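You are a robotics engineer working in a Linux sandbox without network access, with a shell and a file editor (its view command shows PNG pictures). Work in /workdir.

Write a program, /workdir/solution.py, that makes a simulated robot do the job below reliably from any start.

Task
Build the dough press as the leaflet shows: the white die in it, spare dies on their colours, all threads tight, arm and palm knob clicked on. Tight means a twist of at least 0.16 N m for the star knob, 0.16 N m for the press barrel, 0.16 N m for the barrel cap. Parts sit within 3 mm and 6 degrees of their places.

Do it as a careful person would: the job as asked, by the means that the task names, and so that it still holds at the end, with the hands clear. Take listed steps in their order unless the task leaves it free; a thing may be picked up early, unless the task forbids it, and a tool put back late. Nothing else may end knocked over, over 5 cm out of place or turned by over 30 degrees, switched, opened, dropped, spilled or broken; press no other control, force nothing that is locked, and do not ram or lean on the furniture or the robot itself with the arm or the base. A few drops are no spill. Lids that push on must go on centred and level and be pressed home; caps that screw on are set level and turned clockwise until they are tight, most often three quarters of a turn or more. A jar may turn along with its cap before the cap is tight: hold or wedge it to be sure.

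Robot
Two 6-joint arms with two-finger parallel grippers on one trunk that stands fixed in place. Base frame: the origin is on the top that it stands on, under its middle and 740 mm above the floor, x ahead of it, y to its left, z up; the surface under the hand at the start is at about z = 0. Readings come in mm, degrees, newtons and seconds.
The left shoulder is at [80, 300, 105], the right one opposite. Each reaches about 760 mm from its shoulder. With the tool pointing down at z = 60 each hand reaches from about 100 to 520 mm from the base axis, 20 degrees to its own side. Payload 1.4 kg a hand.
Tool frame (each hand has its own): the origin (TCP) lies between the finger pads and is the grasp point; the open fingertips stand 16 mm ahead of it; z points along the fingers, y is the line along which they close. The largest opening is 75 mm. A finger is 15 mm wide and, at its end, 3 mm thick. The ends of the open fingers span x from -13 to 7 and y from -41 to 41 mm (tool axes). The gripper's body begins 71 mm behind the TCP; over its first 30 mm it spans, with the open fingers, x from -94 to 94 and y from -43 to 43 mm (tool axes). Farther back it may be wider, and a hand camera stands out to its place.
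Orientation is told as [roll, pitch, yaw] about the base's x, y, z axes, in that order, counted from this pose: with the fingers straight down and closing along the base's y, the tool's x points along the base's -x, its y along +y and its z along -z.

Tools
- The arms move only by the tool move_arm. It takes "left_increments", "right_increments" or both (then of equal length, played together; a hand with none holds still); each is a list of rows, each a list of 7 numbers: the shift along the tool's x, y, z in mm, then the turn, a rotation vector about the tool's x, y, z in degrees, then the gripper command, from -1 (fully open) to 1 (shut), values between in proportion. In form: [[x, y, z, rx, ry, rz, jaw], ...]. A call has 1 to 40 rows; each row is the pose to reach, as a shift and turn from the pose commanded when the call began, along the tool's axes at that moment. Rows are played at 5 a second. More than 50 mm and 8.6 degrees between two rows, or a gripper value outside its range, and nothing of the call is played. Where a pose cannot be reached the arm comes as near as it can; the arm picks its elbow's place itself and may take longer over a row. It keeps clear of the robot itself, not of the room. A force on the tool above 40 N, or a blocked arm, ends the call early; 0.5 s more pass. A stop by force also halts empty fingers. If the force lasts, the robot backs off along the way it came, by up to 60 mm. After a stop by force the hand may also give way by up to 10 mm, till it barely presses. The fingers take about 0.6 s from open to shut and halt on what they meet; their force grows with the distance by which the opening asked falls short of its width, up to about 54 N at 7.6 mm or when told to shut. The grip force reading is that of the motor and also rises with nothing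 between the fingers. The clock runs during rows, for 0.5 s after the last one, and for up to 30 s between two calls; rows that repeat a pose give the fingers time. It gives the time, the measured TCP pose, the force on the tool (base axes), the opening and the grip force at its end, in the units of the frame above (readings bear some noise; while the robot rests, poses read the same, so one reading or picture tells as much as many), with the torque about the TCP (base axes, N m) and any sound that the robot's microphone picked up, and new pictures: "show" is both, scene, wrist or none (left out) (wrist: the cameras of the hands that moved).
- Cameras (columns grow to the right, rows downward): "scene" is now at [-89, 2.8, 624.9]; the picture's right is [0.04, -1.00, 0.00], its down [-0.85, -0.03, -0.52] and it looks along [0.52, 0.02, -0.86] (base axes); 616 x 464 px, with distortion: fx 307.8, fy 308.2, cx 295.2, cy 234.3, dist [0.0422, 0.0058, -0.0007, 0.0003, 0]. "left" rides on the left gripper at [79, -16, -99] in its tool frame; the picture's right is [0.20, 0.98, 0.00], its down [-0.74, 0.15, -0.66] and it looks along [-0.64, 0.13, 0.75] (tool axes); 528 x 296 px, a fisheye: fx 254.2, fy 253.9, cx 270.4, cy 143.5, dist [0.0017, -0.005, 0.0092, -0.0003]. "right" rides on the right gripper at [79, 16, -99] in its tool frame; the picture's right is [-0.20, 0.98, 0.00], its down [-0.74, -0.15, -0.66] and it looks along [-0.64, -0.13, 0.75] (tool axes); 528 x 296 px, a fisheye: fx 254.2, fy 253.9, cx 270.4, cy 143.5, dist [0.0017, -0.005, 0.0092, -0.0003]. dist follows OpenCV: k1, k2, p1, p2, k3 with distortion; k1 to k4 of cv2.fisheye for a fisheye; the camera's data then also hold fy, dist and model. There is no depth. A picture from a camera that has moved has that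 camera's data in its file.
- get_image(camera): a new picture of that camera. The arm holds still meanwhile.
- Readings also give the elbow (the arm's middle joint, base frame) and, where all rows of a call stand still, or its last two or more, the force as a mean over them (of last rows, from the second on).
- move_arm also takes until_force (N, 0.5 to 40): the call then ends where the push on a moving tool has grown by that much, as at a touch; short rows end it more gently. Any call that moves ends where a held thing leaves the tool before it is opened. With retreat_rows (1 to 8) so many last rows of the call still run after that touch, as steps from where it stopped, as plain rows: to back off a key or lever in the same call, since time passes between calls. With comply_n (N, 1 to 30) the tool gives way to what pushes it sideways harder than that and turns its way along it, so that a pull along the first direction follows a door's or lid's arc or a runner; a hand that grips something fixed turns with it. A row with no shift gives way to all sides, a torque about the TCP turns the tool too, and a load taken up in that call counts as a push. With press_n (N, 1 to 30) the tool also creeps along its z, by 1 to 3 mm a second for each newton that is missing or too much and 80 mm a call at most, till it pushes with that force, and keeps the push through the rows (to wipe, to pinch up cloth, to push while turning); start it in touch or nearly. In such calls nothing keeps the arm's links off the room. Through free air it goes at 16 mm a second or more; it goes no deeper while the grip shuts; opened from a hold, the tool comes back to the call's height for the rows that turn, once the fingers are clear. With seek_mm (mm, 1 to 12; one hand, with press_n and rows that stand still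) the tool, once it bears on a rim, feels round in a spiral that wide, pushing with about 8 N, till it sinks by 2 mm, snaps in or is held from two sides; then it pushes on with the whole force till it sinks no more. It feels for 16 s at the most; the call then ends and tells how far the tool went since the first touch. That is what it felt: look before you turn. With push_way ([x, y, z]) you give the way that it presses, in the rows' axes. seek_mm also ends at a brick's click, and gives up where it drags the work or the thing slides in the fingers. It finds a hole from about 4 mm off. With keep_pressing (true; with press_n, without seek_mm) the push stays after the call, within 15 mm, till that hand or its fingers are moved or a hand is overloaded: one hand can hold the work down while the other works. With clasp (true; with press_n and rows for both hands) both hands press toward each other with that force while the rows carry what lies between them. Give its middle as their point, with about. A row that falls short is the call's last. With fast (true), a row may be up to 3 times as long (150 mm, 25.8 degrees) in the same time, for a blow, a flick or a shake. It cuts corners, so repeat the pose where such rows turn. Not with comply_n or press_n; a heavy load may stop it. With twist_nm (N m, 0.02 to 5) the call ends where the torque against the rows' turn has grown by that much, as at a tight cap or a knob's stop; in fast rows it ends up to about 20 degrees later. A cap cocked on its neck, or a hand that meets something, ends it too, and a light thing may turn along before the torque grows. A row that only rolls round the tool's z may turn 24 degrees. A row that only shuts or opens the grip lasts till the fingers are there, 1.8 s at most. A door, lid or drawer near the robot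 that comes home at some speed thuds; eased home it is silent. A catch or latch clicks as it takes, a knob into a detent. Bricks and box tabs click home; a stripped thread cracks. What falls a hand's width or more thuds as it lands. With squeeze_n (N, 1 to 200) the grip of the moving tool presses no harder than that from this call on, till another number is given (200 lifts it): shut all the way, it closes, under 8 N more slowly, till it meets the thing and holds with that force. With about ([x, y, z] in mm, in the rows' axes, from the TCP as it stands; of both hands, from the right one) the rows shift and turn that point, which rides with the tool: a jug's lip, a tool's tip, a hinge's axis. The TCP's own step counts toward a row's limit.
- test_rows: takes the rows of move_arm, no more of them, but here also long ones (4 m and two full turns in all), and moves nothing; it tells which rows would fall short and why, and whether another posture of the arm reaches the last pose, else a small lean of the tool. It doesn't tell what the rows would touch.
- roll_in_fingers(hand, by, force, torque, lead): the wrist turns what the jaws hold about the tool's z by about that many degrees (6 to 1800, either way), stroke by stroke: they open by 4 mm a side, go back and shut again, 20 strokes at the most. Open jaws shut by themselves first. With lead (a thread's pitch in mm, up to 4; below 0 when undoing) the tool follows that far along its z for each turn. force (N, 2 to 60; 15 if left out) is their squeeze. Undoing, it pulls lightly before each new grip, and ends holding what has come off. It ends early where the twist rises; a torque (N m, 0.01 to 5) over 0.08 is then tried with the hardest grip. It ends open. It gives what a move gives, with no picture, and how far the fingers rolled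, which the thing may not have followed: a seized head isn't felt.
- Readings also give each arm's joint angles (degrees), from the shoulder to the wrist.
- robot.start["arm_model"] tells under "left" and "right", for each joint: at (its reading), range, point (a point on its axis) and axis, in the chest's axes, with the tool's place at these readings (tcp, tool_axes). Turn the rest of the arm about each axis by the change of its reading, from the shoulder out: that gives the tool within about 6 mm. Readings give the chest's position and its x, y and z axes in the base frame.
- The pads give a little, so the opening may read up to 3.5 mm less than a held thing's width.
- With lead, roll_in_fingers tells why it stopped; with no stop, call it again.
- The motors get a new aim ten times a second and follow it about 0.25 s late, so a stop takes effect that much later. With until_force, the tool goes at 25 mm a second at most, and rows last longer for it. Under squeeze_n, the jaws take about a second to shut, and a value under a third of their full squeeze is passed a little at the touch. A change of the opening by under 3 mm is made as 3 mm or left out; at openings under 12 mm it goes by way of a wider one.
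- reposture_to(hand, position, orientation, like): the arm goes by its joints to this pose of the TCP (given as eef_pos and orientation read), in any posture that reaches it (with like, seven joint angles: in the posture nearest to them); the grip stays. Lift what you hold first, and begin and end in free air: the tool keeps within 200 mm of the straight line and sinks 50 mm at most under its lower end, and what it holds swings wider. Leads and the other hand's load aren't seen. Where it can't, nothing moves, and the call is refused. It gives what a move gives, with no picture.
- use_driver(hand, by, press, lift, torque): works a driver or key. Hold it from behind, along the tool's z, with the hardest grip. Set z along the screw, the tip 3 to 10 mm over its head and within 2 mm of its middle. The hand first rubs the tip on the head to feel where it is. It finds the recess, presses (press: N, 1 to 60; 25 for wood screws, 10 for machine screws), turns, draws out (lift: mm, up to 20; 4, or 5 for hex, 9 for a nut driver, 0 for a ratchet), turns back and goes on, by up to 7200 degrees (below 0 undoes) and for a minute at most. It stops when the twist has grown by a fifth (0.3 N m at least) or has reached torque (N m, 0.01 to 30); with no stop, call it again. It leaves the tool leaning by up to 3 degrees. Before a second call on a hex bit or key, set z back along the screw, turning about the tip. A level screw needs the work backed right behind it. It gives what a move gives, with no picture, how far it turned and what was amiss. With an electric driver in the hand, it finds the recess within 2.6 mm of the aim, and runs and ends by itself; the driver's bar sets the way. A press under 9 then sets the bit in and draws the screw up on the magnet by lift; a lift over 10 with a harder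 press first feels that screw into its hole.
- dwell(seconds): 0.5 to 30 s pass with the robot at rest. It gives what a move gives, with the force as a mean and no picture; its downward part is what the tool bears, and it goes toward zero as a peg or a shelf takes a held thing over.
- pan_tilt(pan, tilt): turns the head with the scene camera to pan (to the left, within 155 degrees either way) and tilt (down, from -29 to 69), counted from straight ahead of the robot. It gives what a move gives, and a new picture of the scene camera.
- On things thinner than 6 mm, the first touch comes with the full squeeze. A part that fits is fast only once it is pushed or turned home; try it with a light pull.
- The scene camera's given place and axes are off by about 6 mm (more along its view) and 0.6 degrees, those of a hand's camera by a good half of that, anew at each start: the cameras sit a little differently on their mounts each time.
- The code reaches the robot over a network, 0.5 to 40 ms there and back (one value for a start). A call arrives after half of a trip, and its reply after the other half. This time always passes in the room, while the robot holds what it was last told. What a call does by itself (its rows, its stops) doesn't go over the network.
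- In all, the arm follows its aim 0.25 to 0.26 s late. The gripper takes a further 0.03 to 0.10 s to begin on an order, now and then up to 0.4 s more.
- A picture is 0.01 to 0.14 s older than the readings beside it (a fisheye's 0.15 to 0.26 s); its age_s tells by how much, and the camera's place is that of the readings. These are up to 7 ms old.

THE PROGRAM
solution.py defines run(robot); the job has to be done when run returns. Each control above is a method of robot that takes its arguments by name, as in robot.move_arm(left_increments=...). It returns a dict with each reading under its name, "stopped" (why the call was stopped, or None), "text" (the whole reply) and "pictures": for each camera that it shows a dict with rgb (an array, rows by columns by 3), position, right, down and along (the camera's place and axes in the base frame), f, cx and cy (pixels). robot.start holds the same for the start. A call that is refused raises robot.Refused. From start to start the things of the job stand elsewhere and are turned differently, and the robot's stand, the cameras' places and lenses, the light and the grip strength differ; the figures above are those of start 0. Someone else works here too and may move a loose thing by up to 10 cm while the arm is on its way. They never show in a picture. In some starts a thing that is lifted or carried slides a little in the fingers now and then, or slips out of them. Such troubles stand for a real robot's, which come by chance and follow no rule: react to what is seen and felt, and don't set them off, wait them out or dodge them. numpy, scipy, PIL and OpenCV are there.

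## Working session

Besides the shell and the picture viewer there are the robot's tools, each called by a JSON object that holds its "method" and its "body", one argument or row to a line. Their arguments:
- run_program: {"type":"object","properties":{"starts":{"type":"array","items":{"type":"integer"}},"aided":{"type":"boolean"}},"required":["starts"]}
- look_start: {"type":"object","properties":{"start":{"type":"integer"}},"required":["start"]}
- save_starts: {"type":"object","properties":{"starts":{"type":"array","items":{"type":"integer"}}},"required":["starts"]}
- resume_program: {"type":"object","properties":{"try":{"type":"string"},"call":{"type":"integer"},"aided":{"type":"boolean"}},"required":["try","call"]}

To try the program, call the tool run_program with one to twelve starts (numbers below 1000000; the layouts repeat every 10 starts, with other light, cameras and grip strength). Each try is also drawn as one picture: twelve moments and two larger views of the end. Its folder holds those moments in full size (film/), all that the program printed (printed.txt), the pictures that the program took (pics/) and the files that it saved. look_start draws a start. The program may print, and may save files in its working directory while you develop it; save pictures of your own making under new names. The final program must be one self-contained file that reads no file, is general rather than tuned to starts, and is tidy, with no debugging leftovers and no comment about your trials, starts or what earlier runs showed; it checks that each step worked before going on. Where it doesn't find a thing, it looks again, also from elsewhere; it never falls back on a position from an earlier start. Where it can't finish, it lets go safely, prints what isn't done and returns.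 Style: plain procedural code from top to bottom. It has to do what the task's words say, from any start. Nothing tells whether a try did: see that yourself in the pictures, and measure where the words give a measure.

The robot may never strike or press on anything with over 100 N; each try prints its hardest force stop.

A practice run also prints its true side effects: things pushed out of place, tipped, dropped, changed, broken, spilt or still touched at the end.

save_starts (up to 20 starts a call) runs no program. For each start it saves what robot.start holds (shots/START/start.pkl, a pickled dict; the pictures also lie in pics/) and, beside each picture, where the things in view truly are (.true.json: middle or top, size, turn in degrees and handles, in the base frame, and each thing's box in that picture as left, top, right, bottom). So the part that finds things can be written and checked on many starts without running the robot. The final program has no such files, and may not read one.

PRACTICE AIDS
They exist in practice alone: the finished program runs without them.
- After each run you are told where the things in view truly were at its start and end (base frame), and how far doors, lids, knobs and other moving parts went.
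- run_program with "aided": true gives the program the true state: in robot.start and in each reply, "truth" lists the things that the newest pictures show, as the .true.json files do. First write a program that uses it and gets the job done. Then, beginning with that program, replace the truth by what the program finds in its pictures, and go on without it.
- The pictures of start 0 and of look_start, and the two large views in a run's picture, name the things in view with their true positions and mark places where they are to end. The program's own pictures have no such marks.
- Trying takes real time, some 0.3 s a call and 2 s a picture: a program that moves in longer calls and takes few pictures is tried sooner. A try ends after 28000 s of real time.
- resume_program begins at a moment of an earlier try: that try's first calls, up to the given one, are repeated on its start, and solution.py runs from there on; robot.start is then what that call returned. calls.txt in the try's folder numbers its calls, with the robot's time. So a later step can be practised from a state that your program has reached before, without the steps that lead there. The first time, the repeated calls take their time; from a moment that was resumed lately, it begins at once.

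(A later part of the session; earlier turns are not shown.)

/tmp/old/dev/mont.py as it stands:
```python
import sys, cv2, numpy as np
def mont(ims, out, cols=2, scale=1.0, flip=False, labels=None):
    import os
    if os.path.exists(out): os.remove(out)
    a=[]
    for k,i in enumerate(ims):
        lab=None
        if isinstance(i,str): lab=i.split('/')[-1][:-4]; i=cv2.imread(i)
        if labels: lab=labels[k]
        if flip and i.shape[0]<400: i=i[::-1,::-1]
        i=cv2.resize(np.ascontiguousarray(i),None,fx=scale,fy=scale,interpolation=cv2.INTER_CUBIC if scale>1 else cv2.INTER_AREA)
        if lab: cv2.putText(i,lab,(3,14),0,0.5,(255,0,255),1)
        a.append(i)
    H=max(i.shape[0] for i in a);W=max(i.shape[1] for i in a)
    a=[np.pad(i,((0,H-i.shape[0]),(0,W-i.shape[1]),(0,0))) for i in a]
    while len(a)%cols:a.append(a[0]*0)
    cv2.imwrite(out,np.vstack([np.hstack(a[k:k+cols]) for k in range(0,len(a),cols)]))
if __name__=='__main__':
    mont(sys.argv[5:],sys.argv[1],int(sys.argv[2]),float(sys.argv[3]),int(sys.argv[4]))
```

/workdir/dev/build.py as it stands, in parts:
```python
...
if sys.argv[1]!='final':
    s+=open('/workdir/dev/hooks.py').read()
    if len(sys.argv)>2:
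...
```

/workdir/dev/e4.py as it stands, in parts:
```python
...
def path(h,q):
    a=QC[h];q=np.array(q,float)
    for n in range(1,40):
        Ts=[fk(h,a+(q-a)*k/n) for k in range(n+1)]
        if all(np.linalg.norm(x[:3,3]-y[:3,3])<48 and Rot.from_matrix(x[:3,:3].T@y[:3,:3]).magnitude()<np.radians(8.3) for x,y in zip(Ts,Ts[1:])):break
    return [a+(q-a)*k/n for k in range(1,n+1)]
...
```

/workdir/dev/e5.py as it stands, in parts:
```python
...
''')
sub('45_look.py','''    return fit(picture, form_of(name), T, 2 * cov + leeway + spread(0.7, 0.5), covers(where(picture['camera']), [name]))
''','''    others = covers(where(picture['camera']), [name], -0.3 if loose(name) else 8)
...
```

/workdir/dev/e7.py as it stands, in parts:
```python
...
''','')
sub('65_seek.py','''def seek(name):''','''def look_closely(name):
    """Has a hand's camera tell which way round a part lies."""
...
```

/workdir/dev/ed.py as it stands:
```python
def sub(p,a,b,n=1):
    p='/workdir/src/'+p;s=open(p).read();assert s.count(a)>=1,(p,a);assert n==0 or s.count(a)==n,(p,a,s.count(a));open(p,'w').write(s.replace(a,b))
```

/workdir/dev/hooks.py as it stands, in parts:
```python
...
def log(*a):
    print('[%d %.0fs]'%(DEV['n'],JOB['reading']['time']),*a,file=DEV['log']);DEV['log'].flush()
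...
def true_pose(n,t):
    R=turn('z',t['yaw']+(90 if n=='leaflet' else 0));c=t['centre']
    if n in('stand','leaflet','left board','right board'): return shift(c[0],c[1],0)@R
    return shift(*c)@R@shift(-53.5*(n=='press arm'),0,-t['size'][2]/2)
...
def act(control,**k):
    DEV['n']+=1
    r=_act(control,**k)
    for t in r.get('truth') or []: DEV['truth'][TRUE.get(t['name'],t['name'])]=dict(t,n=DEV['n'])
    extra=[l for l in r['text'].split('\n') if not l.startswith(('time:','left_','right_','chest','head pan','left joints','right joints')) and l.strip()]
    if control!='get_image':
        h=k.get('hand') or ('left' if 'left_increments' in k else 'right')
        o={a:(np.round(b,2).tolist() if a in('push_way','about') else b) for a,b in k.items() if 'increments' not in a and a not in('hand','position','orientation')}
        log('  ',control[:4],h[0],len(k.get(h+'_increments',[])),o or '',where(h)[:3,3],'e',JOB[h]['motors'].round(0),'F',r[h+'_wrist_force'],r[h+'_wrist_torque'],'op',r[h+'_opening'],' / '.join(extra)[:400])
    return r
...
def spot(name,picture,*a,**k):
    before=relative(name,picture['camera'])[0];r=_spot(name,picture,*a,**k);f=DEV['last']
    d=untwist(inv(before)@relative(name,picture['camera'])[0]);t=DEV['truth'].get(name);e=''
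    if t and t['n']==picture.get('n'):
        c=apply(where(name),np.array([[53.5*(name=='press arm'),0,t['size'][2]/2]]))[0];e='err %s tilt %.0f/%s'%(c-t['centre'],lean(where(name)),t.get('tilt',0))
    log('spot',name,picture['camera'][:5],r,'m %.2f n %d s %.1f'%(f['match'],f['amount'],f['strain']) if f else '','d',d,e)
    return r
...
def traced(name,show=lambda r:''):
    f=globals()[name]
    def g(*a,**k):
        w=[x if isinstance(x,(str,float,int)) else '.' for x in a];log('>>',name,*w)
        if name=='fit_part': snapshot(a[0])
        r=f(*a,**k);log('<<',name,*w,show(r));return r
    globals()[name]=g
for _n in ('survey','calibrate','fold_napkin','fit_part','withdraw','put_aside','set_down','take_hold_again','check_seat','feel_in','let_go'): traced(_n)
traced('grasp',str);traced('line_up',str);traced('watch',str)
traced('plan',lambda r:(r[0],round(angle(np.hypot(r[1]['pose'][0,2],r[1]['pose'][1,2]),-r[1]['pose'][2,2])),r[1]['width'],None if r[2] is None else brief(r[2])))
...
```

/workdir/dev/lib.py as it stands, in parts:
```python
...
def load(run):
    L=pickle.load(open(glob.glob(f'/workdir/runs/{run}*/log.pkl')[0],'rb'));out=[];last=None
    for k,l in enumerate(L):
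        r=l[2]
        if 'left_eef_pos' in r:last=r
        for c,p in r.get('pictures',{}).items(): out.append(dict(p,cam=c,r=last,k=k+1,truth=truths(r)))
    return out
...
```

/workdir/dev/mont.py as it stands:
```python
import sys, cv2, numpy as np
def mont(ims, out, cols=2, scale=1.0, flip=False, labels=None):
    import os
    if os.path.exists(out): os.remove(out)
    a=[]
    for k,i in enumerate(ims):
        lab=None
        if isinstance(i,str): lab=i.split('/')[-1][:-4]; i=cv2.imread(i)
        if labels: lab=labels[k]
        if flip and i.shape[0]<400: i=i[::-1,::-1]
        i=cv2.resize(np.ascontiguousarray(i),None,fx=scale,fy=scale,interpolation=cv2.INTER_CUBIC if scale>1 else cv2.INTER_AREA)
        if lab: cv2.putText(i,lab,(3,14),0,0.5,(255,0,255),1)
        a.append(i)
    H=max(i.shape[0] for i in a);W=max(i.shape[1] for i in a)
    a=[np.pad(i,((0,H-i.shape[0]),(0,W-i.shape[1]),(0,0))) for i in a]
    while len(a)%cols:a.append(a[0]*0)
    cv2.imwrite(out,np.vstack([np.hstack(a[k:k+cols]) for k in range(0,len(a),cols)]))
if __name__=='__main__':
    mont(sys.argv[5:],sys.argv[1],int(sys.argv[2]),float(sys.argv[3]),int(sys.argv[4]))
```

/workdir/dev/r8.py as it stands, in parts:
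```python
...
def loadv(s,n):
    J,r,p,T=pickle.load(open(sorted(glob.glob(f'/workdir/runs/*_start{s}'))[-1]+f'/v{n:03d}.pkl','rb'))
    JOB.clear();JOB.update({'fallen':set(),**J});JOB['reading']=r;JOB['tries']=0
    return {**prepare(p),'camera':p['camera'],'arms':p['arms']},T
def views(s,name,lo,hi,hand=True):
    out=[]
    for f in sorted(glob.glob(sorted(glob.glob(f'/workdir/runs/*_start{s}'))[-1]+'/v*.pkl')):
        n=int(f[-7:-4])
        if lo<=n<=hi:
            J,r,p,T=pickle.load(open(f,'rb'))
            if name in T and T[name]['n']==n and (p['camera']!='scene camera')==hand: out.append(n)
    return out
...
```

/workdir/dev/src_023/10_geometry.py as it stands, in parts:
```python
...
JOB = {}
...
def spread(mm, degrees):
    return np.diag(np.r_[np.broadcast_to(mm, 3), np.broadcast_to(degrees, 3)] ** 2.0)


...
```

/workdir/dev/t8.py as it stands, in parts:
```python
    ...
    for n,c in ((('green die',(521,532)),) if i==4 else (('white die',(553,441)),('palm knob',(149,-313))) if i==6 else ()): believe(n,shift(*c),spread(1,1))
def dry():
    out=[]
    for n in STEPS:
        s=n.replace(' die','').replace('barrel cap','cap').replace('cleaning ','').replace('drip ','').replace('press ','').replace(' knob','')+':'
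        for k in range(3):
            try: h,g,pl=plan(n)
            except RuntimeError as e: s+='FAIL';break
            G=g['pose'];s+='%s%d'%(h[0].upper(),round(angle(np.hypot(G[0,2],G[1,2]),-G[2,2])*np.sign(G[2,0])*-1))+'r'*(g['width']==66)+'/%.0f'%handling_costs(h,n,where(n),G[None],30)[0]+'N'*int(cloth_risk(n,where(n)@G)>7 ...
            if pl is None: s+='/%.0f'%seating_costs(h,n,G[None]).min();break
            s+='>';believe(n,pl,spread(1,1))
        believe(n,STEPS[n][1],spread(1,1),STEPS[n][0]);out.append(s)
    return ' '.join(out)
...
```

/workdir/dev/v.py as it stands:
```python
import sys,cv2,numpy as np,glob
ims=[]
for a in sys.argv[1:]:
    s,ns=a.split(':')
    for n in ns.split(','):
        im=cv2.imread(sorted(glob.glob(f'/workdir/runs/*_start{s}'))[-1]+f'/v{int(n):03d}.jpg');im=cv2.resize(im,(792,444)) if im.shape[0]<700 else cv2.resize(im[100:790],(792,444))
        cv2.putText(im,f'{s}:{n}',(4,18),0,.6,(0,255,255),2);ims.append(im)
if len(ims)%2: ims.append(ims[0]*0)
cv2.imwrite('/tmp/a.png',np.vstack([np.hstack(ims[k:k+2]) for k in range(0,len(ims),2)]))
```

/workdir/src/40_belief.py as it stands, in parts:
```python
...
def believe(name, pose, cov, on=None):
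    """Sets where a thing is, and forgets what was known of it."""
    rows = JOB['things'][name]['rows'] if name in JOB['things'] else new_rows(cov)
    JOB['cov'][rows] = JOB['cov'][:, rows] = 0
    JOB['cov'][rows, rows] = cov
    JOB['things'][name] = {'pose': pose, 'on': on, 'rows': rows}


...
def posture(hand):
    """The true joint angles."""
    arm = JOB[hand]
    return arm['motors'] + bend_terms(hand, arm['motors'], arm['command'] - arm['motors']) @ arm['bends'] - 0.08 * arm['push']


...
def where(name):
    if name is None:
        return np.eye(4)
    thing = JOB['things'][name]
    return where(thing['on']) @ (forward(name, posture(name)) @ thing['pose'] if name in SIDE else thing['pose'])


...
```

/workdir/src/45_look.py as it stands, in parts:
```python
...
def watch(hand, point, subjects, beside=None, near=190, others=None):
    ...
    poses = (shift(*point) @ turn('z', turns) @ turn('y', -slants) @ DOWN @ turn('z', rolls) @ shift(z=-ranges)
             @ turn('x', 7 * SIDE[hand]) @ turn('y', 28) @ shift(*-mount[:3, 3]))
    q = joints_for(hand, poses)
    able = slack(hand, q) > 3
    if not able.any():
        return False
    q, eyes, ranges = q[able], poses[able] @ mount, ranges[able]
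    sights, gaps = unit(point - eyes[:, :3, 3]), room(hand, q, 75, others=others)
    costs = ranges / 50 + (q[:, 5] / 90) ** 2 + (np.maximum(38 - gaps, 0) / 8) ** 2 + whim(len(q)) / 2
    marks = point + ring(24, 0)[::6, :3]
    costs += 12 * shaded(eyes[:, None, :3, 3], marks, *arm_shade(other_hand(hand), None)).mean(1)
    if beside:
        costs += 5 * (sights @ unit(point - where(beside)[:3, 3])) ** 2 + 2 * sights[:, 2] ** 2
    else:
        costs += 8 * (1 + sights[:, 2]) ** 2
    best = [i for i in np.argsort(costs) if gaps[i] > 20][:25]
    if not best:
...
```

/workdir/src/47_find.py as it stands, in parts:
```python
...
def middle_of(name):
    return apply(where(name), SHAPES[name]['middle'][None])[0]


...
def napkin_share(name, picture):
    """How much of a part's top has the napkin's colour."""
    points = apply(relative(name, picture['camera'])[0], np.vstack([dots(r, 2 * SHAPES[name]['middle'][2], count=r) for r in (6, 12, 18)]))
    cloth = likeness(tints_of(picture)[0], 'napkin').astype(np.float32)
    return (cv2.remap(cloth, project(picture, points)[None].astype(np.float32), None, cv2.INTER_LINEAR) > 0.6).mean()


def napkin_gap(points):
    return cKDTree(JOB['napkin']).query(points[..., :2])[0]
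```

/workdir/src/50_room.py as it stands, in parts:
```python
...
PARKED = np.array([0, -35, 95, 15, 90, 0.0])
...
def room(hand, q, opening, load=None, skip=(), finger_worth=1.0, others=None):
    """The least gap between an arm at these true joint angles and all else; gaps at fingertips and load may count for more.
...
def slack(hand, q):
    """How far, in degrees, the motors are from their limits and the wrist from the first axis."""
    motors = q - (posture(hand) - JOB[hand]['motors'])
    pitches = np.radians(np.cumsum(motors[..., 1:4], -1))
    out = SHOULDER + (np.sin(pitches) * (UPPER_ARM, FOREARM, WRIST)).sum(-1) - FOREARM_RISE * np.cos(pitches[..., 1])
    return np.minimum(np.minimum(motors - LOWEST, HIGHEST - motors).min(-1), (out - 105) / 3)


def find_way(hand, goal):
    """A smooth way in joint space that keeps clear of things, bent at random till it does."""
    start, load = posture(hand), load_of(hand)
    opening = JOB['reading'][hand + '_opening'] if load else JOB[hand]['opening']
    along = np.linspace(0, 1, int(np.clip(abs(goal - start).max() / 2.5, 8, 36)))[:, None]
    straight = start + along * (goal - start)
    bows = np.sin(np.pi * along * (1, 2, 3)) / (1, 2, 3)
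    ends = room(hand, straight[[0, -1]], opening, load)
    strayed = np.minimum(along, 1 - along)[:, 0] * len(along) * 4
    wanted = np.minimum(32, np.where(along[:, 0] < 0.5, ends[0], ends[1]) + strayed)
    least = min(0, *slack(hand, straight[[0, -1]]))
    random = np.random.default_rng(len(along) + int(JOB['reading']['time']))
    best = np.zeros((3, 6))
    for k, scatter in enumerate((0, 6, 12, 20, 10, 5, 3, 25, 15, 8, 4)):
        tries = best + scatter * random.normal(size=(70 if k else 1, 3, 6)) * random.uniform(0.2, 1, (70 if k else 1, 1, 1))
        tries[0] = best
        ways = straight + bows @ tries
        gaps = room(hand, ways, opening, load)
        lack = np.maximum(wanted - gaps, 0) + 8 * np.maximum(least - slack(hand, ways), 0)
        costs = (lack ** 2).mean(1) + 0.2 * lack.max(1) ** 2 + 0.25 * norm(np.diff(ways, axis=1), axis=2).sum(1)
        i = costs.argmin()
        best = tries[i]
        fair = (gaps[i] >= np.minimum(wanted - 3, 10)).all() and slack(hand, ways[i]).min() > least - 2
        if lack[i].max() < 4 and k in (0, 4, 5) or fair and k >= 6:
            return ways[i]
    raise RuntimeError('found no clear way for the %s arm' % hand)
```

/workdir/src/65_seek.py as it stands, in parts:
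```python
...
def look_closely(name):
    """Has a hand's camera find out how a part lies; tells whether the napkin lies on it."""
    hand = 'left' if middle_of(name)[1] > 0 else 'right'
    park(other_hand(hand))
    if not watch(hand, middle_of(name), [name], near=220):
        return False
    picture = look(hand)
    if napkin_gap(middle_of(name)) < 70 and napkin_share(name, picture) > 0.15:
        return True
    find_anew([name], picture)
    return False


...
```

```bash
cd /workdir/dev; cat > r10.py <<'E'
from r8 import *
for s,name in ((235,'drip cup'),(237,'drip cup'),(238,'green die'),(230,'drip cup'),(224,'green die'),(214,'green die')):
    for n in views(s,name,0,999):
        pic,T=loadv(s,n);t=T[name];believe(name,true_pose(name,t),spread(0,0));d=norm(where(pic['camera'])[:3,3]-t['centre'])
        if d<420 and t['centre'][0]>440: print(s,n,name,'d %d'%d,'gap %.0f'%napkin_gap(middle_of(name)),'share %.2f'%napkin_share(name,pic))
E
OMP_NUM_THREADS=1 python3 r10.py & OMP_NUM_THREADS=1 python3 r2.py; wait; rm -f /tmp/fake*.pkl; sed -i "s/^def dry():/JOB_ROBOT=type('R',(),{'test_rows':lambda s,**k:{'text':'ok'}})()\ndef dry():\n    JOB['robot']=JOB_ROBOT/" t8.py;  (OMP_NUM_THREADS=1 python3 t8.py 01234 & OMP_NUM_THREADS=1 python3 t8.py 56789; wait)
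```

```text
0 [] barrel head -155 None 16.0s []
235 33 drip cup d 354 gap 21 share 0.00
235 40 drip cup d 412 gap 27 share 0.31
235 120 drip cup d 261 gap 24 share 0.14
235 198 drip cup d 176 gap 24 share 0.50
235 200 drip cup d 410 gap 24 share 0.00
235 366 drip cup d 358 gap 24 share 0.31
237 19 drip cup d 414 gap 47 share 0.61
237 33 drip cup d 376 gap 51 share 0.00
237 35 drip cup d 305 gap 51 share 0.00
237 49 drip cup d 334 gap 44 share 0.00
237 51 drip cup d 377 gap 44 share 0.00
237 53 drip cup d 372 gap 44 share 0.00
237 55 drip cup d 320 gap 44 share 0.00
237 115 drip cup d 410 gap 49 share 0.00
237 338 drip cup d 175 gap 52 share 0.00
237 340 drip cup d 204 gap 52 share 0.44
237 342 drip cup d 188 gap 52 share 0.00
237 344 drip cup d 186 gap 52 share 0.00
237 346 drip cup d 216 gap 52 share 0.39
237 348 drip cup d 198 gap 52 share 0.00
237 364 drip cup d 219 gap 45 share 0.06
237 371 drip cup d 205 gap 44 share 0.14
237 373 drip cup d 185 gap 44 share 0.00
237 378 drip cup d 207 gap 50 share 0.14
237 391 drip cup d 198 gap 85 share 0.03
237 393 drip cup d 162 gap 85 share 0.44
237 398 drip cup d 211 gap 82 share 0.00
237 400 drip cup d 161 gap 82 share 0.42
237 405 drip cup d 218 gap 87 share 0.00
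238 250 green die d 317 gap 23 share 0.22
238 257 green die d 342 gap 23 share 0.00
238 298 green die d 378 gap 25 share 0.00
238 300 green die d 388 gap 25 share 0.00
238 312 green die d 311 gap 25 share 0.00
238 319 green die d 406 gap 25 share 0.00
238 335 green die d 351 gap 23 share 0.00
238 346 green die d 419 gap 23 share 0.11
238 391 green die d 376 gap 25 share 0.08
238 393 green die d 316 gap 25 share 0.00
238 407 green die d 354 gap 23 share 0.00
238 409 green die d 348 gap 23 share 0.11
238 421 green die d 391 gap 23 share 0.00
224 19 green die d 255 gap 4 share 0.19
224 46 green die d 373 gap 4 share 0.00
224 76 green die d 335 gap 2 share 0.00
224 78 green die d 319 gap 2 share 0.39
224 93 green die d 164 gap 26 share 0.00
214 19 green die d 255 gap 2 share 0.14
214 174 green die d 403 gap 2 share 0.00
214 177 green die d 399 gap 2 share 0.00
214 182 green die d 398 gap 2 share 0.00
214 187 green die d 410 gap 2 share 0.00
214 192 green die d 373 gap 2 share 0.00
214 218 green die d 369 gap 2 share 0.00
214 220 green die d 320 gap 2 share 0.33
1 [] barrel head -123 -123 19.6s []
2 ['green die 12/0', 'blue die 14/14', 'cleaning pin 8/10'] barrel head -166 -170 19.0s []
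3 [] barrel head -46 -46 19.2s []
4 ['green die LOST'] barrel head 72 73 22.2s []
5 [] barrel head 12 12 17.1s []
6 ['white die ?'] barrel head 79 79 23.3s []
7 [] barrel head 41 45 20.4s []
8 [] barrel head -66 -66 18.9s []
9 [] barrel head 118 120 19.8s []
5 red:L0/0/2 yellow:L0/0/1 green:L0/0/1 blue:L0/1/1 pin:L10/2/0 cup:L20/3/0 arm:R0/1>L10/4/1 star:R0/0>L10/0/0 white:L10/0/0 barrel:L62/5/1 plunger:R5/0>L40/0/0 cap:R40/2/1 palm:R40/1/0 11s
0 red:L0/0/2 yellow:L0/0/1 green:L0/0/1 blue:L0/1/1 pin:L10/2/0 cup:L10/0/0 arm:R0r/3>L20/9/1 star:R20/0>L30/1/0 white:L10/1/0 barrel:L20/0/2 plunger:L55/1/0 cap:R40/4/1 palm:L40/0/0 11s
1 red:L0/0/2 yellow:L0/0/1 green:L0/0/1 blue:L10/3N/2 pin:L10/1/0 cup:L20/0/0 arm:L10/5/1 star:L10/3/0 white:L10/0/0 barrel:R62/1/0 plunger:R40/0/0 cap:R-10/0>L30/1/2 palm:R40/1/0 11s
6 red:L0/0/2 yellow:L0/0/1 green:L0/1/1 blue:L10/0/2 pin:L10/0/1 cup:L20/1/0 arm:L10/7/1 star:L10/1/0 white:L20/1N/0 barrel:R75/4/3 plunger:R40/0/4 cap:R40/2/4 palm:R-30/5>L40/0/0 13s
2 red:L0/1/2 yellow:L0/0/2 green:L0/1/1 blue:L-10/4/2 pin:L10/0/0 cup:L10/0/1 arm:L0r/0>L0/2/4 star:L10/0/0 white:L10/1/0 barrel:L62/2/1 plunger:L40/0/0 cap:L40/2/1 palm:L40/0/0 8s
7 red:L0/0/2 yellow:L0/0/1 green:L0/0/1 blue:L0/0/1 pin:L0/1/2 cup:L10/0/1 arm:R0r/3>L10/4/1 star:R0/0>L20/0/0 white:L10/0/0 barrel:R75/4/2 plunger:L40/0/0 cap:L30/1/2 palm:R-30/3>L40/0/0 12s
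3 red:L0/0/2 yellow:L0/0/1 green:L20/2N/4 blue:L0/1/1 pin:L10/0/0 cup:L10/0/1 arm:L10/4/1 star:R0/0>L10/0/0 white:L10/0/0 barrel:R75/4/3 plunger:L40/0/0 cap:R40/1/3 palm:R40/0/2 11s
8 red:L0/1/2 yellow:L0/0/1 green:L-20/3/4 blue:L0/0/1 pin:L0/0/2 cup:L10/0/0 arm:R10/0>L10/5/1 star:R20/0>L20/0/0 white:L10/0/0 barrel:R62/1/1 plunger:R40/0/0 cap:L30/1/2 palm:R40/0/0 12s
4 red:L10/0/6 yellow:L0/0/1 green:L20/1N/4 blue:L0/0/1 pin:L10/0/0 cup:L10/0/0 arm:R0r/2>L10/4/2 star:R0/0>L10/0/0 white:L10/0/1 barrel:L-40/4>L30/0/0 plunger:L50/2/0 cap:L30/0/2 palm:R40/0/2 14s
9 red:L0/0/2 yellow:L0/0/1 green:L0/0/1 blue:L-20/6/5 pin:L10/0/1 cup:L10/0/1 arm:L30/7/1 star:L10/0/0 white:L10/1/1 barrel:R62/6/3 plunger:L55/1/0 cap:L30/4/3 palm:R40/0/3 14s
```

```bash
cd /workdir/dev; python3 v.py 237:338,340,346,393 238:250,346
```

```text
(no output)
```

View /tmp/a.png

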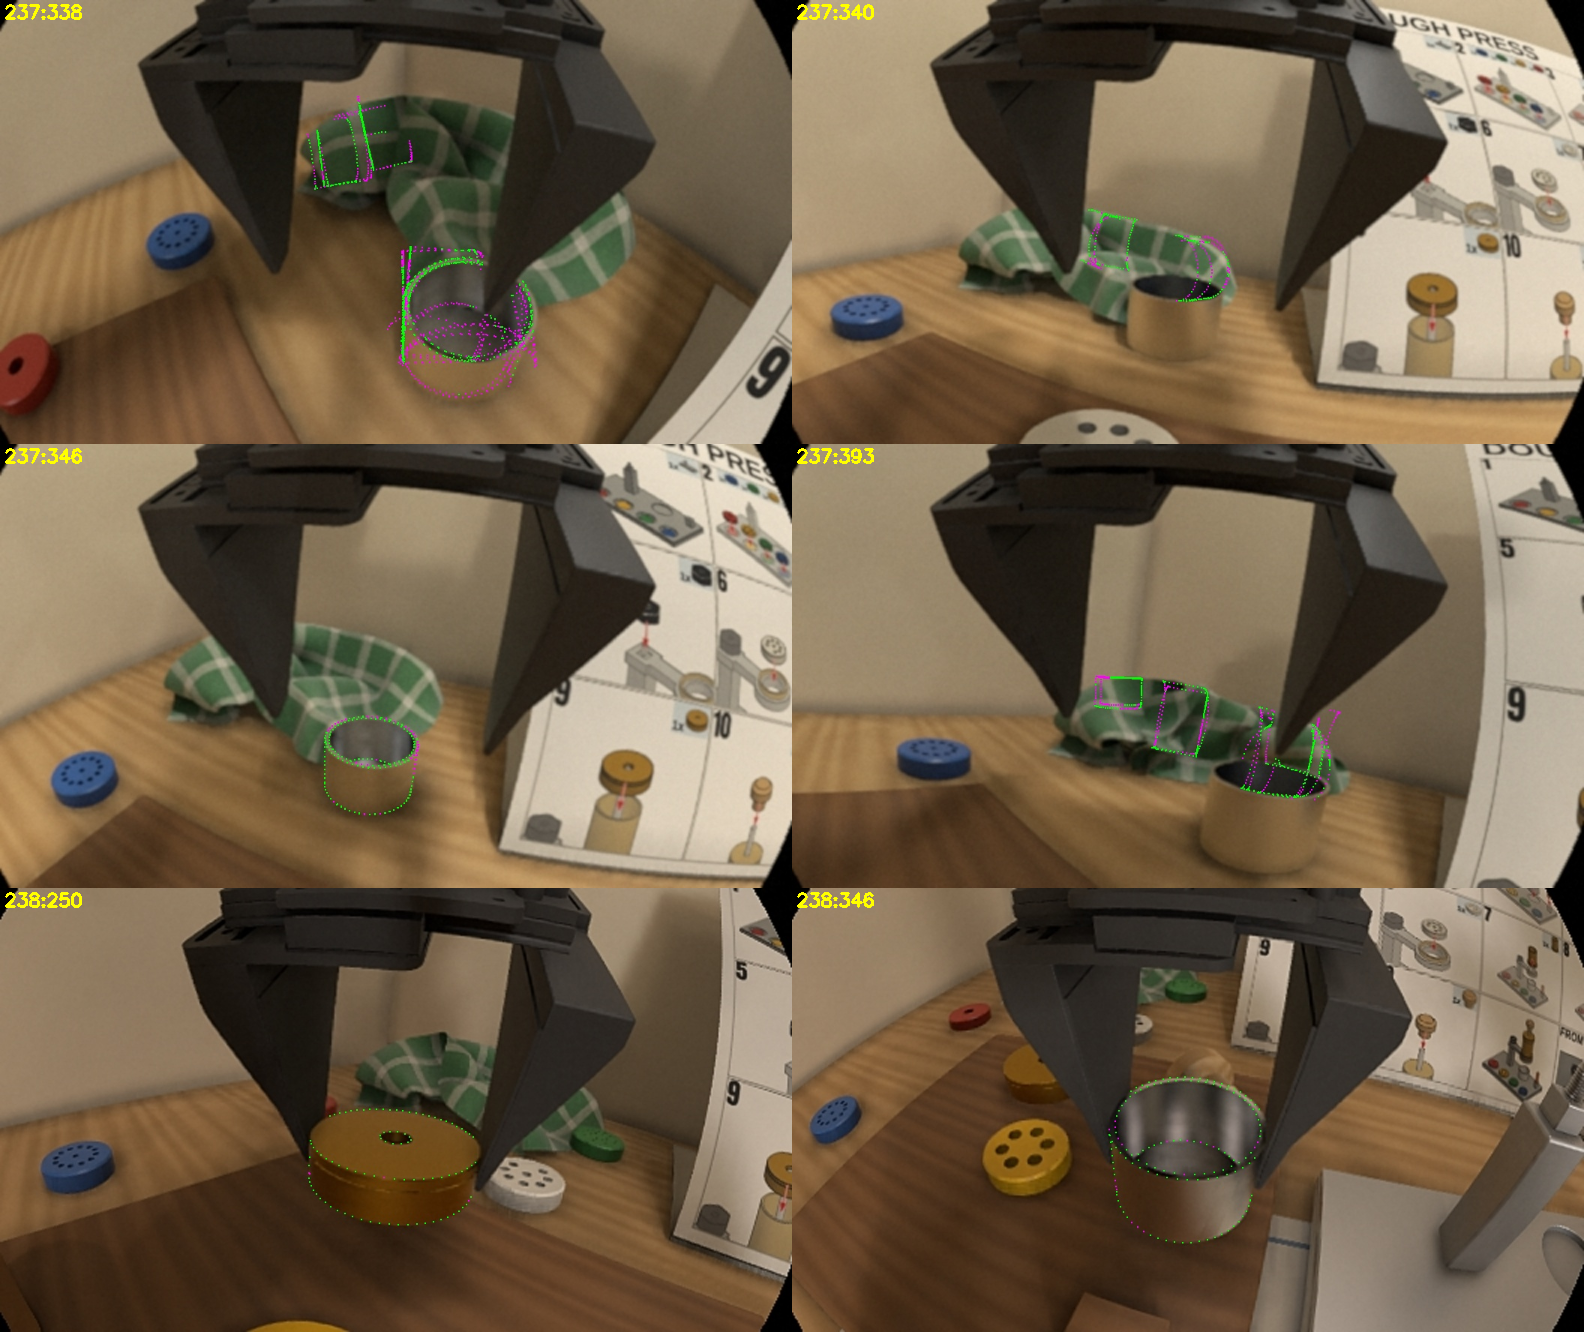

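```bash
cd /workdir/dev; python3 - <<'E'
from ed import sub
sub('65_seek.py','''    if napkin_gap(middle_of(name)) < 70 and napkin_share(name, picture) > 0.15:
        return True
''','''    if napkin_gap(middle_of(name)) < 70:
        spot(name, picture)
        if napkin_share(name, picture) > 0.17:
            return True
''')
s=open('hooks.py').read()
s=s.replace("traced('grasp',str);","traced('look_closely',str);traced('meets_body',str);traced('grasp',str);")
s=s.replace("    if control!='get_image':","    if control=='test_rows': log('  test',r['text'][:200].replace('\\n',' / '))\n    elif control!='get_image':")
open('hooks.py','w').write(s)
E
python3 build.py f1.py; (OMP_NUM_THREADS=1 timeout 500 python3 sim.py 5 & OMP_NUM_THREADS=1 timeout 500 python3 sim.py 8; wait) 2>&1 | tail -20
```

```text
2073 lines
[116] TROUBLE ('cleaning pin',) found no clear way for the right arm
the dough press is built
[586] real 82 s, sim 809 s, cpu 80 s
{}
the dough press is built
[581] real 89 s, sim 832 s, cpu 88 s
{}
```

```bash
cd /tmp; grep -l TROUBLE dry5/log.txt dry8/log.txt; grep -B22 -A6 TROUBLE dry5/log.txt dry8/log.txt | cut -c1-200
```

```text
dry5/log.txt
dry5/log.txt-[110 132s]       want [-0.  -0.  -1.5] got [-0. -0. -0.] tilt [-0. -0.] f 0 lead [ 0.4  0.9  1.2 -1.  -0.7  0.6]
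dry5/log.txt-[110 132s] >> let_go blue die left stand .
dry5/log.txt-[111 133s]    move l 1 {'fast': False, 'squeeze_n': 200} [195.5 -10.5  33.5] e [66. 27. 92. 61. 90.  3.] F [-1.4, 0.0, -0.1] [0, 0, 0.05] op 66.0 
dry5/log.txt-[112 135s]    move l 7 {'fast': False} [195.4 -10.3  55.3] e [66. 26. 89. 65. 90.  3.] F [-1.4, 0.0, -0.1] [0, 0, 0.05] op 66.0 
dry5/log.txt-[112 135s] << let_go blue die left stand . 
dry5/log.txt-[112 135s] >> check_seat blue die left
dry5/log.txt-[113 135s] spot stand left  True m 0.90 n 50 s 0.0 d [-0.  0.  0.  0.  0.  0.] 
dry5/log.txt-[113 135s] spot blue die left  True m 0.90 n 50 s 0.0 d [ 0.  0.  0. -0.  0.  0.] 
dry5/log.txt-[114 135s] spot stand right True m 0.90 n 50 s 0.0 d [ 0.  0.  0.  0.  0. -0.] 
dry5/log.txt-[114 135s] spot blue die right True m 0.90 n 50 s 0.0 d [-0.  0. -0. -0.  0. -0.] 
dry5/log.txt-[114 135s]   == STUDY blue die [ 0. -0.  0.] tilt [-0. -0.] sd [0.39, 0.46, 0.47] blue die c=None yaw None tilt None (call None)
dry5/log.txt-[114 135s] << check_seat blue die left 
dry5/log.txt-[114 135s] << fit_part blue die 
dry5/log.txt-[115 135s] spot stand scene True m 0.90 n 50 s 0.0 d [-0. -0. -0.  0. -0.  0.] 
dry5/log.txt-[115 135s] >> fit_part cleaning pin
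dry5/log.txt-[115 135s] SNAP cleaning pin
dry5/log.txt-[115 135s] >> plan cleaning pin
dry5/log.txt-[115 135s] >> meets_body left cleaning pin .
dry5/log.txt-[116 135s]   test ok
dry5/log.txt-[116 135s] << meets_body left cleaning pin . False
dry5/log.txt-[116 135s] << plan cleaning pin ('left', 0, 13, None)
dry5/log.txt-[116 135s] >> grasp cleaning pin left .
dry5/log.txt:[116 135s] TROUBLE ('cleaning pin',) found no clear way for the right arm
dry5/log.txt-[116 135s] >> withdraw left
dry5/log.txt-[117 135s]    move l 1 {'fast': False} [195.4 -10.2  54.6] e [66. 26. 89. 65. 90.  3.] F [-1.4, 0.0, -0.1] [0, 0, 0.05] op 66.0 
dry5/log.txt-[118 136s]    move l 1 {'fast': False, 'squeeze_n': 200} [194.1 -10.8  54.9] e [66. 26. 89. 65. 90.  3.] F [-1.4, 0.0, -0.1] [0, 0, 0.05] op 75.0 
dry5/log.txt-[119 138s]    move l 8 {'fast': False} [194.  -10.7  99.3] e [66. 25. 80. 75. 90.  3.] F [-1.4, 0.0, -0.1] [0, 0, 0.05] op 75.0 
dry5/log.txt-[120 141s]    move l 13 {'fast': True} [352.9 300.8 513.5] e [  0. -35.  95.  15.  90.   0.] F [-1.4, 0.0, -0.1] [0, 0, 0.05] op 75.0 
dry5/log.txt-[120 141s] << withdraw left 
```

```bash
cd /workdir/dev; cat > /tmp/d1.py <<'E'
import sys;sys.path.insert(0,'/workdir/dev')
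from lib import *
JOB.update(pickle.load(open('/tmp/dry5/snap115.pkl','rb')));JOB['reading']={'time':135,'left_opening':66,'right_opening':75}
q=posture('right');print(q,where('right')[:3,3],posture('left'))
w=np.linspace(q,PARKED,30);print(room('right',w,75).round());print(slack('right',w).round())
print(room('right',w,75,others=[PARKED]).round())
for t in range(135,145):
    JOB['reading']['time']=t
    try: w=find_way('right',PARKED);print(t,room('right',w,75).round()[:14])
    except RuntimeError as e: print(t,e)
E
python3 /tmp/d1.py
```

```text
[108.81 -35.65 138.83  54.28 127.18  59.39] [  66.49 -101.89  101.56] [66.03 25.92 88.76 65.4  90.01  2.99]
[ 30.  28.  18.   7.  -3. -12. -20. -29. -35. -44. -51. -59. -65. -69. -77. -60. -38. -20. -14.  -9.   1.  15.  31.  49.  60.  60.  60.  60.  60.  60.]
[14. 15. 16. 17. 18. 19. 19. 20. 20. 21. 21. 21. 21. 21. 21. 20. 20. 20. 19. 18. 17. 17. 16. 14. 13. 12. 10.  9.  7.  5.]
[30. 29. 31. 38. 50. 60. 60. 60. 60. 60. 60. 60. 60. 60. 60. 60. 60. 60. 60. 60. 60. 60. 60. 60. 60. 60. 60. 60. 60. 60.]
135 [30. 32. 30. 29. 30. 30. 34. 40. 45. 42. 41. 43. 41. 40.]
136 found no clear way for the right arm
137 [30. 30. 34. 38. 39. 39. 38. 35. 33. 32. 34. 40. 45. 38.]
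138 [30. 24. 22. 30. 37. 24. 23. 34. 50. 60. 60. 60. 60. 60.]
139 [30. 34. 32. 33. 42. 40. 38. 37. 32. 33. 43. 44. 42. 48.]
140 [30. 29. 25. 23. 26. 28. 32. 34. 39. 34. 37. 43. 50. 60.]
141 [30. 26. 25. 22. 28. 31. 24. 24. 31. 37. 42. 45. 46. 45.]
142 [30. 31. 28. 29. 26. 30. 37. 28. 24. 24. 26. 34. 44. 55.]
143 [30. 35. 40. 34. 29. 25. 24. 27. 32. 34. 27. 21. 18. 19.]
144 [30. 26. 26. 24. 21. 21. 28. 35. 39. 44. 45. 39. 35. 30.]
```

```bash
cd /workdir/dev; python3 - <<'E'
from ed import sub
sub('50_room.py',"(0, 6, 12, 20, 10, 5, 3, 25, 15, 8, 4)","(0, 6, 12, 20, 10, 5, 3) + (30, 15, 8, 4) * 4")
sub('45_look.py',"costs = ranges / 50 + (q[:, 5] / 90) ** 2 +","costs = ranges / 50 + (q[:, 0] / 90) ** 4 + (q[:, 5] / 90) ** 2 +")
E
python3 build.py f1.py
```

```text
2073 lines
```

{"method": "run_program", "body": {
  "starts": [245,247,248,249],
  "aided": true
}}

```text
start 245: the program ran to its end; ended at 189 s after 94 calls; force stops 0; side effects: none; picture: runs/024_start245/film.png
truly, at the start (base frame, mm): dough press stand middle [234.0, 90.0, 60.0], turned -88.0 degrees; green press die middle [371.0, 299.0, 14.0], turned -97.0 degrees; white press die middle [299.0, 308.0, 14.0], turned -6.0 degrees; red press die middle [368.0, 199.0, 6.0], turned 155.0 degrees; blue press die middle [270.0, 605.0, 6.0], turned -56.0 degrees; yellow press die middle [260.0, 379.0, 14.0], turned -180.0 degrees; steel drip cup middle [514.0, 406.0, 17.0], turned -99.0 degrees; cleaning pin middle [183.0, 297.0, 39.0], turned -180.0 degrees; press plunger middle [170.0, -392.0, 58.0], turned -109.0 degrees; press arm middle [336.0, -250.0, 18.0], turned 22.0 degrees; star knob middle [207.0, -289.0, 18.0], turned -152.0 degrees; press barrel middle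 [-8.0, -152.0, 29.0], turned 13.0 degrees; barrel cap middle [346.0, -414.0, 8.0], turned -28.0 degrees; palm knob middle [265.0, -374.0, 17.0], turned -110.0 degrees; press parts board middle [272.0, -204.0, 4.0], turned -90.0 degrees; die board middle [260.0, 379.0, 15.0], turned -90.0 degrees
truly, at the end (base frame, mm): dough press stand middle [234.0, 90.0, 60.0], turned -88.0 degrees; green press die middle [371.0, 299.0, 14.0], turned -97.0 degrees; white press die middle [299.0, 308.0, 14.0], turned -6.0 degrees; red press die middle [189.0, 187.0, 18.0], turned 118.0 degrees; blue press die middle [270.0, 605.0, 6.0], turned -56.0 degrees; yellow press die middle [260.0, 379.0, 14.0], turned -180.0 degrees; steel drip cup middle [514.0, 406.0, 17.0], turned -99.0 degrees; cleaning pin middle [183.0, 297.0, 39.0], turned -180.0 degrees; press plunger middle [170.0, -392.0, 58.0], turned -109.0 degrees; press arm middle [336.0, -250.0, 18.0], turned 22.0 degrees; star knob middle [207.0, -289.0, 18.0], turned -152.0 degrees; press barrel middle [-8.0, -152.0, 29.0], turned 13.0 degrees; palm knob middle [265.0, -374.0, 17.0], turned -110.0 degrees; dough press leaflet middle [530.0, 98.0, 133.0], turned -90.0 degrees; press parts board middle [272.0, -204.0, 4.0], turned -90.0 degrees; die board middle [260.0, 379.0, 15.0], turned -90.0 degrees
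[56] TROUBLE ('red die',) the red die is not in its place
[65] TROUBLE ('red die',) found no grip for the red die
[67] TROUBLE ('red die',) found no grip for the red die
[78] TROUBLE ('red die',) found no grip for the red die
[83] TROUBLE ('red die',) found no grip for the red die
[94] TROUBLE ('red die',) found no grip for the red die
[94] rip, place = plan(name)
                        ~~~~^^^^^^
  File "solution.py", line 2053, in g
    r=f(*a,**k);log('<<',name,*w,show(r));return r
  File "solution.py", line 1429, in plan
    raise RuntimeError('found no grip for the %s' % name)
RuntimeError: found no grip for the red die

During handling of the above exception, another exception occurred:

Traceback (most recent call last):
  File "solution.py", line 2020, in run
    try: f(robot)
         ~^^^^^^^
  File "solution.py", line 1957, in run
    going = persist(fit_part, to_do[0])
  File "solution.py", line 1927, in persist
    if attempt(action, *arguments):
       ~~~~~~~^^^^^^^^^^^^^^^^^^^^
  File "solution.py", line 2068, in attempt
    if DEV['troubles']>DEV.get('most',99): raise Exception('too many troubles')
                                           ^^^^^^^^^^^^^^^^^^^^^^^^^^^^^^^^^^^^
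Exception: too many troubles

[94] real 298 s, sim 189 s, cpu 65 s

start 247: the program ran to its end; ended at 91 s after 37 calls; force stops 0; side effects: none; picture: runs/024_start247/film.png
truly, at the start (base frame, mm): dough press stand middle [212.0, 98.0, 60.0], turned -86.0 degrees; green press die middle [298.0, 314.0, 14.0], turned -1.0 degrees; white press die middle [340.0, 379.0, 14.0], turned 180.0 degrees; red press die middle [259.0, 484.0, 14.0], turned 94.0 degrees; blue press die middle [369.0, 550.0, 6.0], turned -37.0 degrees; yellow press die middle [260.0, 379.0, 14.0], turned 180.0 degrees; steel drip cup middle [464.0, 396.0, 17.0], turned 133.0 degrees; cleaning pin middle [183.0, 297.0, 39.0], turned 180.0 degrees; press plunger middle [206.0, -102.0, 66.0], turned -106.0 degrees; press arm middle [355.0, -142.0, 18.0], turned 64.0 degrees; star knob middle [247.0, -309.0, 18.0], turned -160.0 degrees; press barrel middle [448.0, -379.0, 29.0], turned 121.0 degrees; barrel cap middle [90.0, -145.0, 8.0], turned -179.0 degrees; palm knob middle [157.0, -317.0, 25.0], turned -160.0 degrees; press parts board middle [260.0, -206.0, 4.0], turned -90.0 degrees; die board middle [260.0, 379.0, 15.0], turned -90.0 degrees
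truly, at the end (base frame, mm): dough press stand middle [212.0, 98.0, 60.0], turned -86.0 degrees; green press die middle [298.0, 314.0, 14.0], turned -1.0 degrees; white press die middle [340.0, 379.0, 14.0], turned 180.0 degrees; red press die middle [259.0, 484.0, 14.0], turned 94.0 degrees; blue press die middle [369.0, 550.0, 6.0], turned -37.0 degrees; yellow press die middle [260.0, 379.0, 14.0], turned 180.0 degrees; steel drip cup middle [464.0, 396.0, 17.0], turned 133.0 degrees; cleaning pin middle [183.0, 297.0, 39.0], turned 180.0 degrees; press plunger middle [206.0, -102.0, 66.0], turned -106.0 degrees; press arm middle [355.0, -142.0, 18.0], turned 64.0 degrees; star knob middle [247.0, -309.0, 18.0], turned -160.0 degrees; press barrel middle [448.0, -379.0, 29.0], turned 121.0 degrees; barrel cap middle [90.0, -145.0, 8.0], turned -179.0 degrees; palm knob middle [157.0, -317.0, 25.0], turned -160.0 degrees
[16] TROUBLE ('left',) the left hand does not see the stand where it was
[22] TROUBLE ('left',) the left hand does not see the stand where it was
[25] TROUBLE ('left',) the left hand does not see the stand where it was
[28] TROUBLE ('left',) the left hand does not see the stand where it was
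[34] TROUBLE ('left',) the left hand does not see the stand where it was
[37] TROUBLE ('left',) the left hand does not see the stand where it was
[37] eption occurred:

Traceback (most recent call last):
  File "solution.py", line 2020, in run
    try: f(robot)
         ~^^^^^^^
  File "solution.py", line 1951, in run
    going = persist(survey) and all(persist(calibrate, hand) for hand in ('right', 'left'))
                                ~~~^^^^^^^^^^^^^^^^^^^^^^^^^^^^^^^^^^^^^^^^^^^^^^^^^^^^^^^^
  File "solution.py", line 1951, in <genexpr>
    going = persist(survey) and all(persist(calibrate, hand) for hand in ('right', 'left'))
                                    ~~~~~~~^^^^^^^^^^^^^^^^^
  File "solution.py", line 1927, in persist
    if attempt(action, *arguments):
       ~~~~~~~^^^^^^^^^^^^^^^^^^^^
  File "solution.py", line 2068, in attempt
    if DEV['troubles']>DEV.get('most',99): raise Exception('too many troubles')
                                           ^^^^^^^^^^^^^^^^^^^^^^^^^^^^^^^^^^^^
Exception: too many troubles

[37] real 157 s, sim 90 s, cpu 41 s

start 248: the program ran to its end; ended at 977 s after 534 calls; force stops 0; side effects: none; picture: runs/024_start248/film.png
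truly, at the start (base frame, mm): dough press stand middle [225.0, 99.0, 60.0], turned -89.0 degrees; green press die middle [536.0, 373.0, 7.0], turned -10.0 degrees; white press die middle [425.0, 395.0, 6.0], turned 105.0 degrees; red press die middle [413.0, 569.0, 6.0], turned -165.0 degrees; blue press die middle [237.0, 564.0, 6.0], turned -79.0 degrees; yellow press die middle [260.0, 379.0, 14.0], turned 180.0 degrees; steel drip cup middle [180.0, 439.0, 25.0], turned 180.0 degrees; cleaning pin middle [183.0, 297.0, 39.0], turned 180.0 degrees; press plunger middle [302.0, -404.0, 58.0], turned -141.0 degrees; press arm middle [427.0, -177.0, 16.0], turned 3.0 degrees; star knob middle [420.0, -269.0, 13.0], turned 124.0 degrees; press barrel middle [298.0, -143.0, 37.0], turned -65.0 degrees; barrel cap middle [131.0, -150.0, 13.0], turned -69.0 degrees; palm knob middle [372.0, -18.0, 17.0], turned 97.0 degrees; press parts board middle [281.0, -206.0, 4.0], turned -88.0 degrees; die board middle [260.0, 379.0, 15.0], turned -90.0 degrees
truly, at the end (base frame, mm): dough press stand middle [225.0, 99.0, 60.0], turned -89.0 degrees; green press die middle [183.0, 66.0, 18.0], turned -86.0 degrees; white press die middle [261.0, 70.0, 123.0], turned 162.0 degrees; red press die middle [182.0, 197.0, 18.0], turned 96.0 degrees; blue press die middle [185.0, -1.0, 18.0], turned -159.0 degrees; yellow press die middle [184.0, 131.0, 18.0], turned 61.0 degrees; steel drip cup middle [261.0, 69.0, 29.0], turned 41.0 degrees; cleaning pin middle [271.0, -13.0, 48.0], turned 91.0 degrees; press plunger middle [302.0, -404.0, 58.0], turned -141.0 degrees; press arm middle [261.0, 106.0, 105.0], turned -90.0 degrees; star knob middle [261.0, 159.0, 117.0],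 turned 140.0 degrees; press barrel middle [296.0, -144.0, 37.0], turned -128.0 degrees; barrel cap middle [131.0, -150.0, 13.0], turned -69.0 degrees; palm knob middle [372.0, -18.0, 17.0], turned 97.0 degrees; press parts board middle [281.0, -206.0, 4.0], turned -88.0 degrees; dough press leaflet middle [527.0, 95.0, 133.0], turned -90.0 degrees
[413] TROUBLE ('white die',) the left arm stopped: a pose was out of reach
[443] TROUBLE ('white die',) the white die is not in its place
[472] TROUBLE ('white die',) the white die is not to be found
[499] TROUBLE ('white die',) the white die is not to be found
[518] TROUBLE ('white die',) found no grip for the white die
[534] TROUBLE ('white die',) found no grip for the white die
[534] p, place = plan(name)
                        ~~~~^^^^^^
  File "solution.py", line 2053, in g
    r=f(*a,**k);log('<<',name,*w,show(r));return r
  File "solution.py", line 1429, in plan
    raise RuntimeError('found no grip for the %s' % name)
RuntimeError: found no grip for the white die

During handling of the above exception, another exception occurred:

Traceback (most recent call last):
  File "solution.py", line 2020, in run
    try: f(robot)
         ~^^^^^^^
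  File "solution.py", line 1957, in run
    going = persist(fit_part, to_do[0])
  File "solution.py", line 1927, in persist
    if attempt(action, *arguments):
       ~~~~~~~^^^^^^^^^^^^^^^^^^^^
  File "solution.py", line 2068, in attempt
    if DEV['troubles']>DEV.get('most',99): raise Exception('too many troubles')
                                           ^^^^^^^^^^^^^^^^^^^^^^^^^^^^^^^^^^^^
Exception: too many troubles

[534] real 1723 s, sim 977 s, cpu 213 s

start 249: the program ran to its end; ended at 1279 s after 710 calls; force stops 0; side effects: none; picture: runs/024_start249/film.png
truly, at the start (base frame, mm): dough press stand middle [295.0, 87.0, 60.0], turned -90.0 degrees; green press die middle [395.0, 380.0, 14.0], turned 148.0 degrees; white press die middle [484.0, 347.0, 6.0], turned -8.0 degrees; red press die middle [380.0, 262.0, 14.0], turned 87.0 degrees; blue press die middle [573.0, 349.0, 6.0], turned -129.0 degrees; yellow press die middle [310.0, 379.0, 14.0], turned -180.0 degrees; steel drip cup middle [380.0, 534.0, 17.0], turned -20.0 degrees; cleaning pin middle [233.0, 297.0, 39.0], turned -180.0 degrees; press plunger middle [205.0, -330.0, 66.0], turned -153.0 degrees; press arm middle [424.0, -163.0, 18.0], turned -84.0 degrees; star knob middle [138.0, -15.0, 10.0], turned -107.0 degrees; press barrel middle [201.0, -110.0, 36.0], turned 118.0 degrees; barrel cap middle [426.0, -8.0, 8.0], turned 98.0 degrees; palm knob middle [495.0, -372.0, 17.0], turned 77.0 degrees; die board middle [310.0, 379.0, 15.0], turned -90.0 degrees; press parts board middle [315.0, -206.0, 4.0], turned -87.0 degrees
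truly, at the end (base frame, mm): dough press stand middle [295.0, 87.0, 60.0], turned -90.0 degrees; green press die middle [253.0, 55.0, 18.0], turned 76.0 degrees; red press die middle [254.0, 187.0, 18.0], turned -13.0 degrees; blue press die middle [252.0, -12.0, 18.0], turned 141.0 degrees; yellow press die middle [253.0, 120.0, 18.0], turned 60.0 degrees; steel drip cup middle [330.0, 57.0, 29.0], turned -162.0 degrees; cleaning pin middle [340.0, -25.0, 48.0], turned 99.0 degrees; press plunger middle [331.0, 57.0, 180.0], turned -71.0 degrees; press arm middle [331.0, 93.0, 105.0], turned -90.0 degrees; star knob middle [331.0, 147.0, 117.0], turned -70.0 degrees; press barrel middle [331.0, 57.0, 150.0], turned 5.0 degrees; barrel cap middle [331.0, 57.0, 188.0], turned 75.0 degrees; palm knob middle [331.0, 57.0, 240.0], turned 133.0 degrees
the dough press is built
[710] real 2486 s, sim 1279 s, cpu 182 s
```

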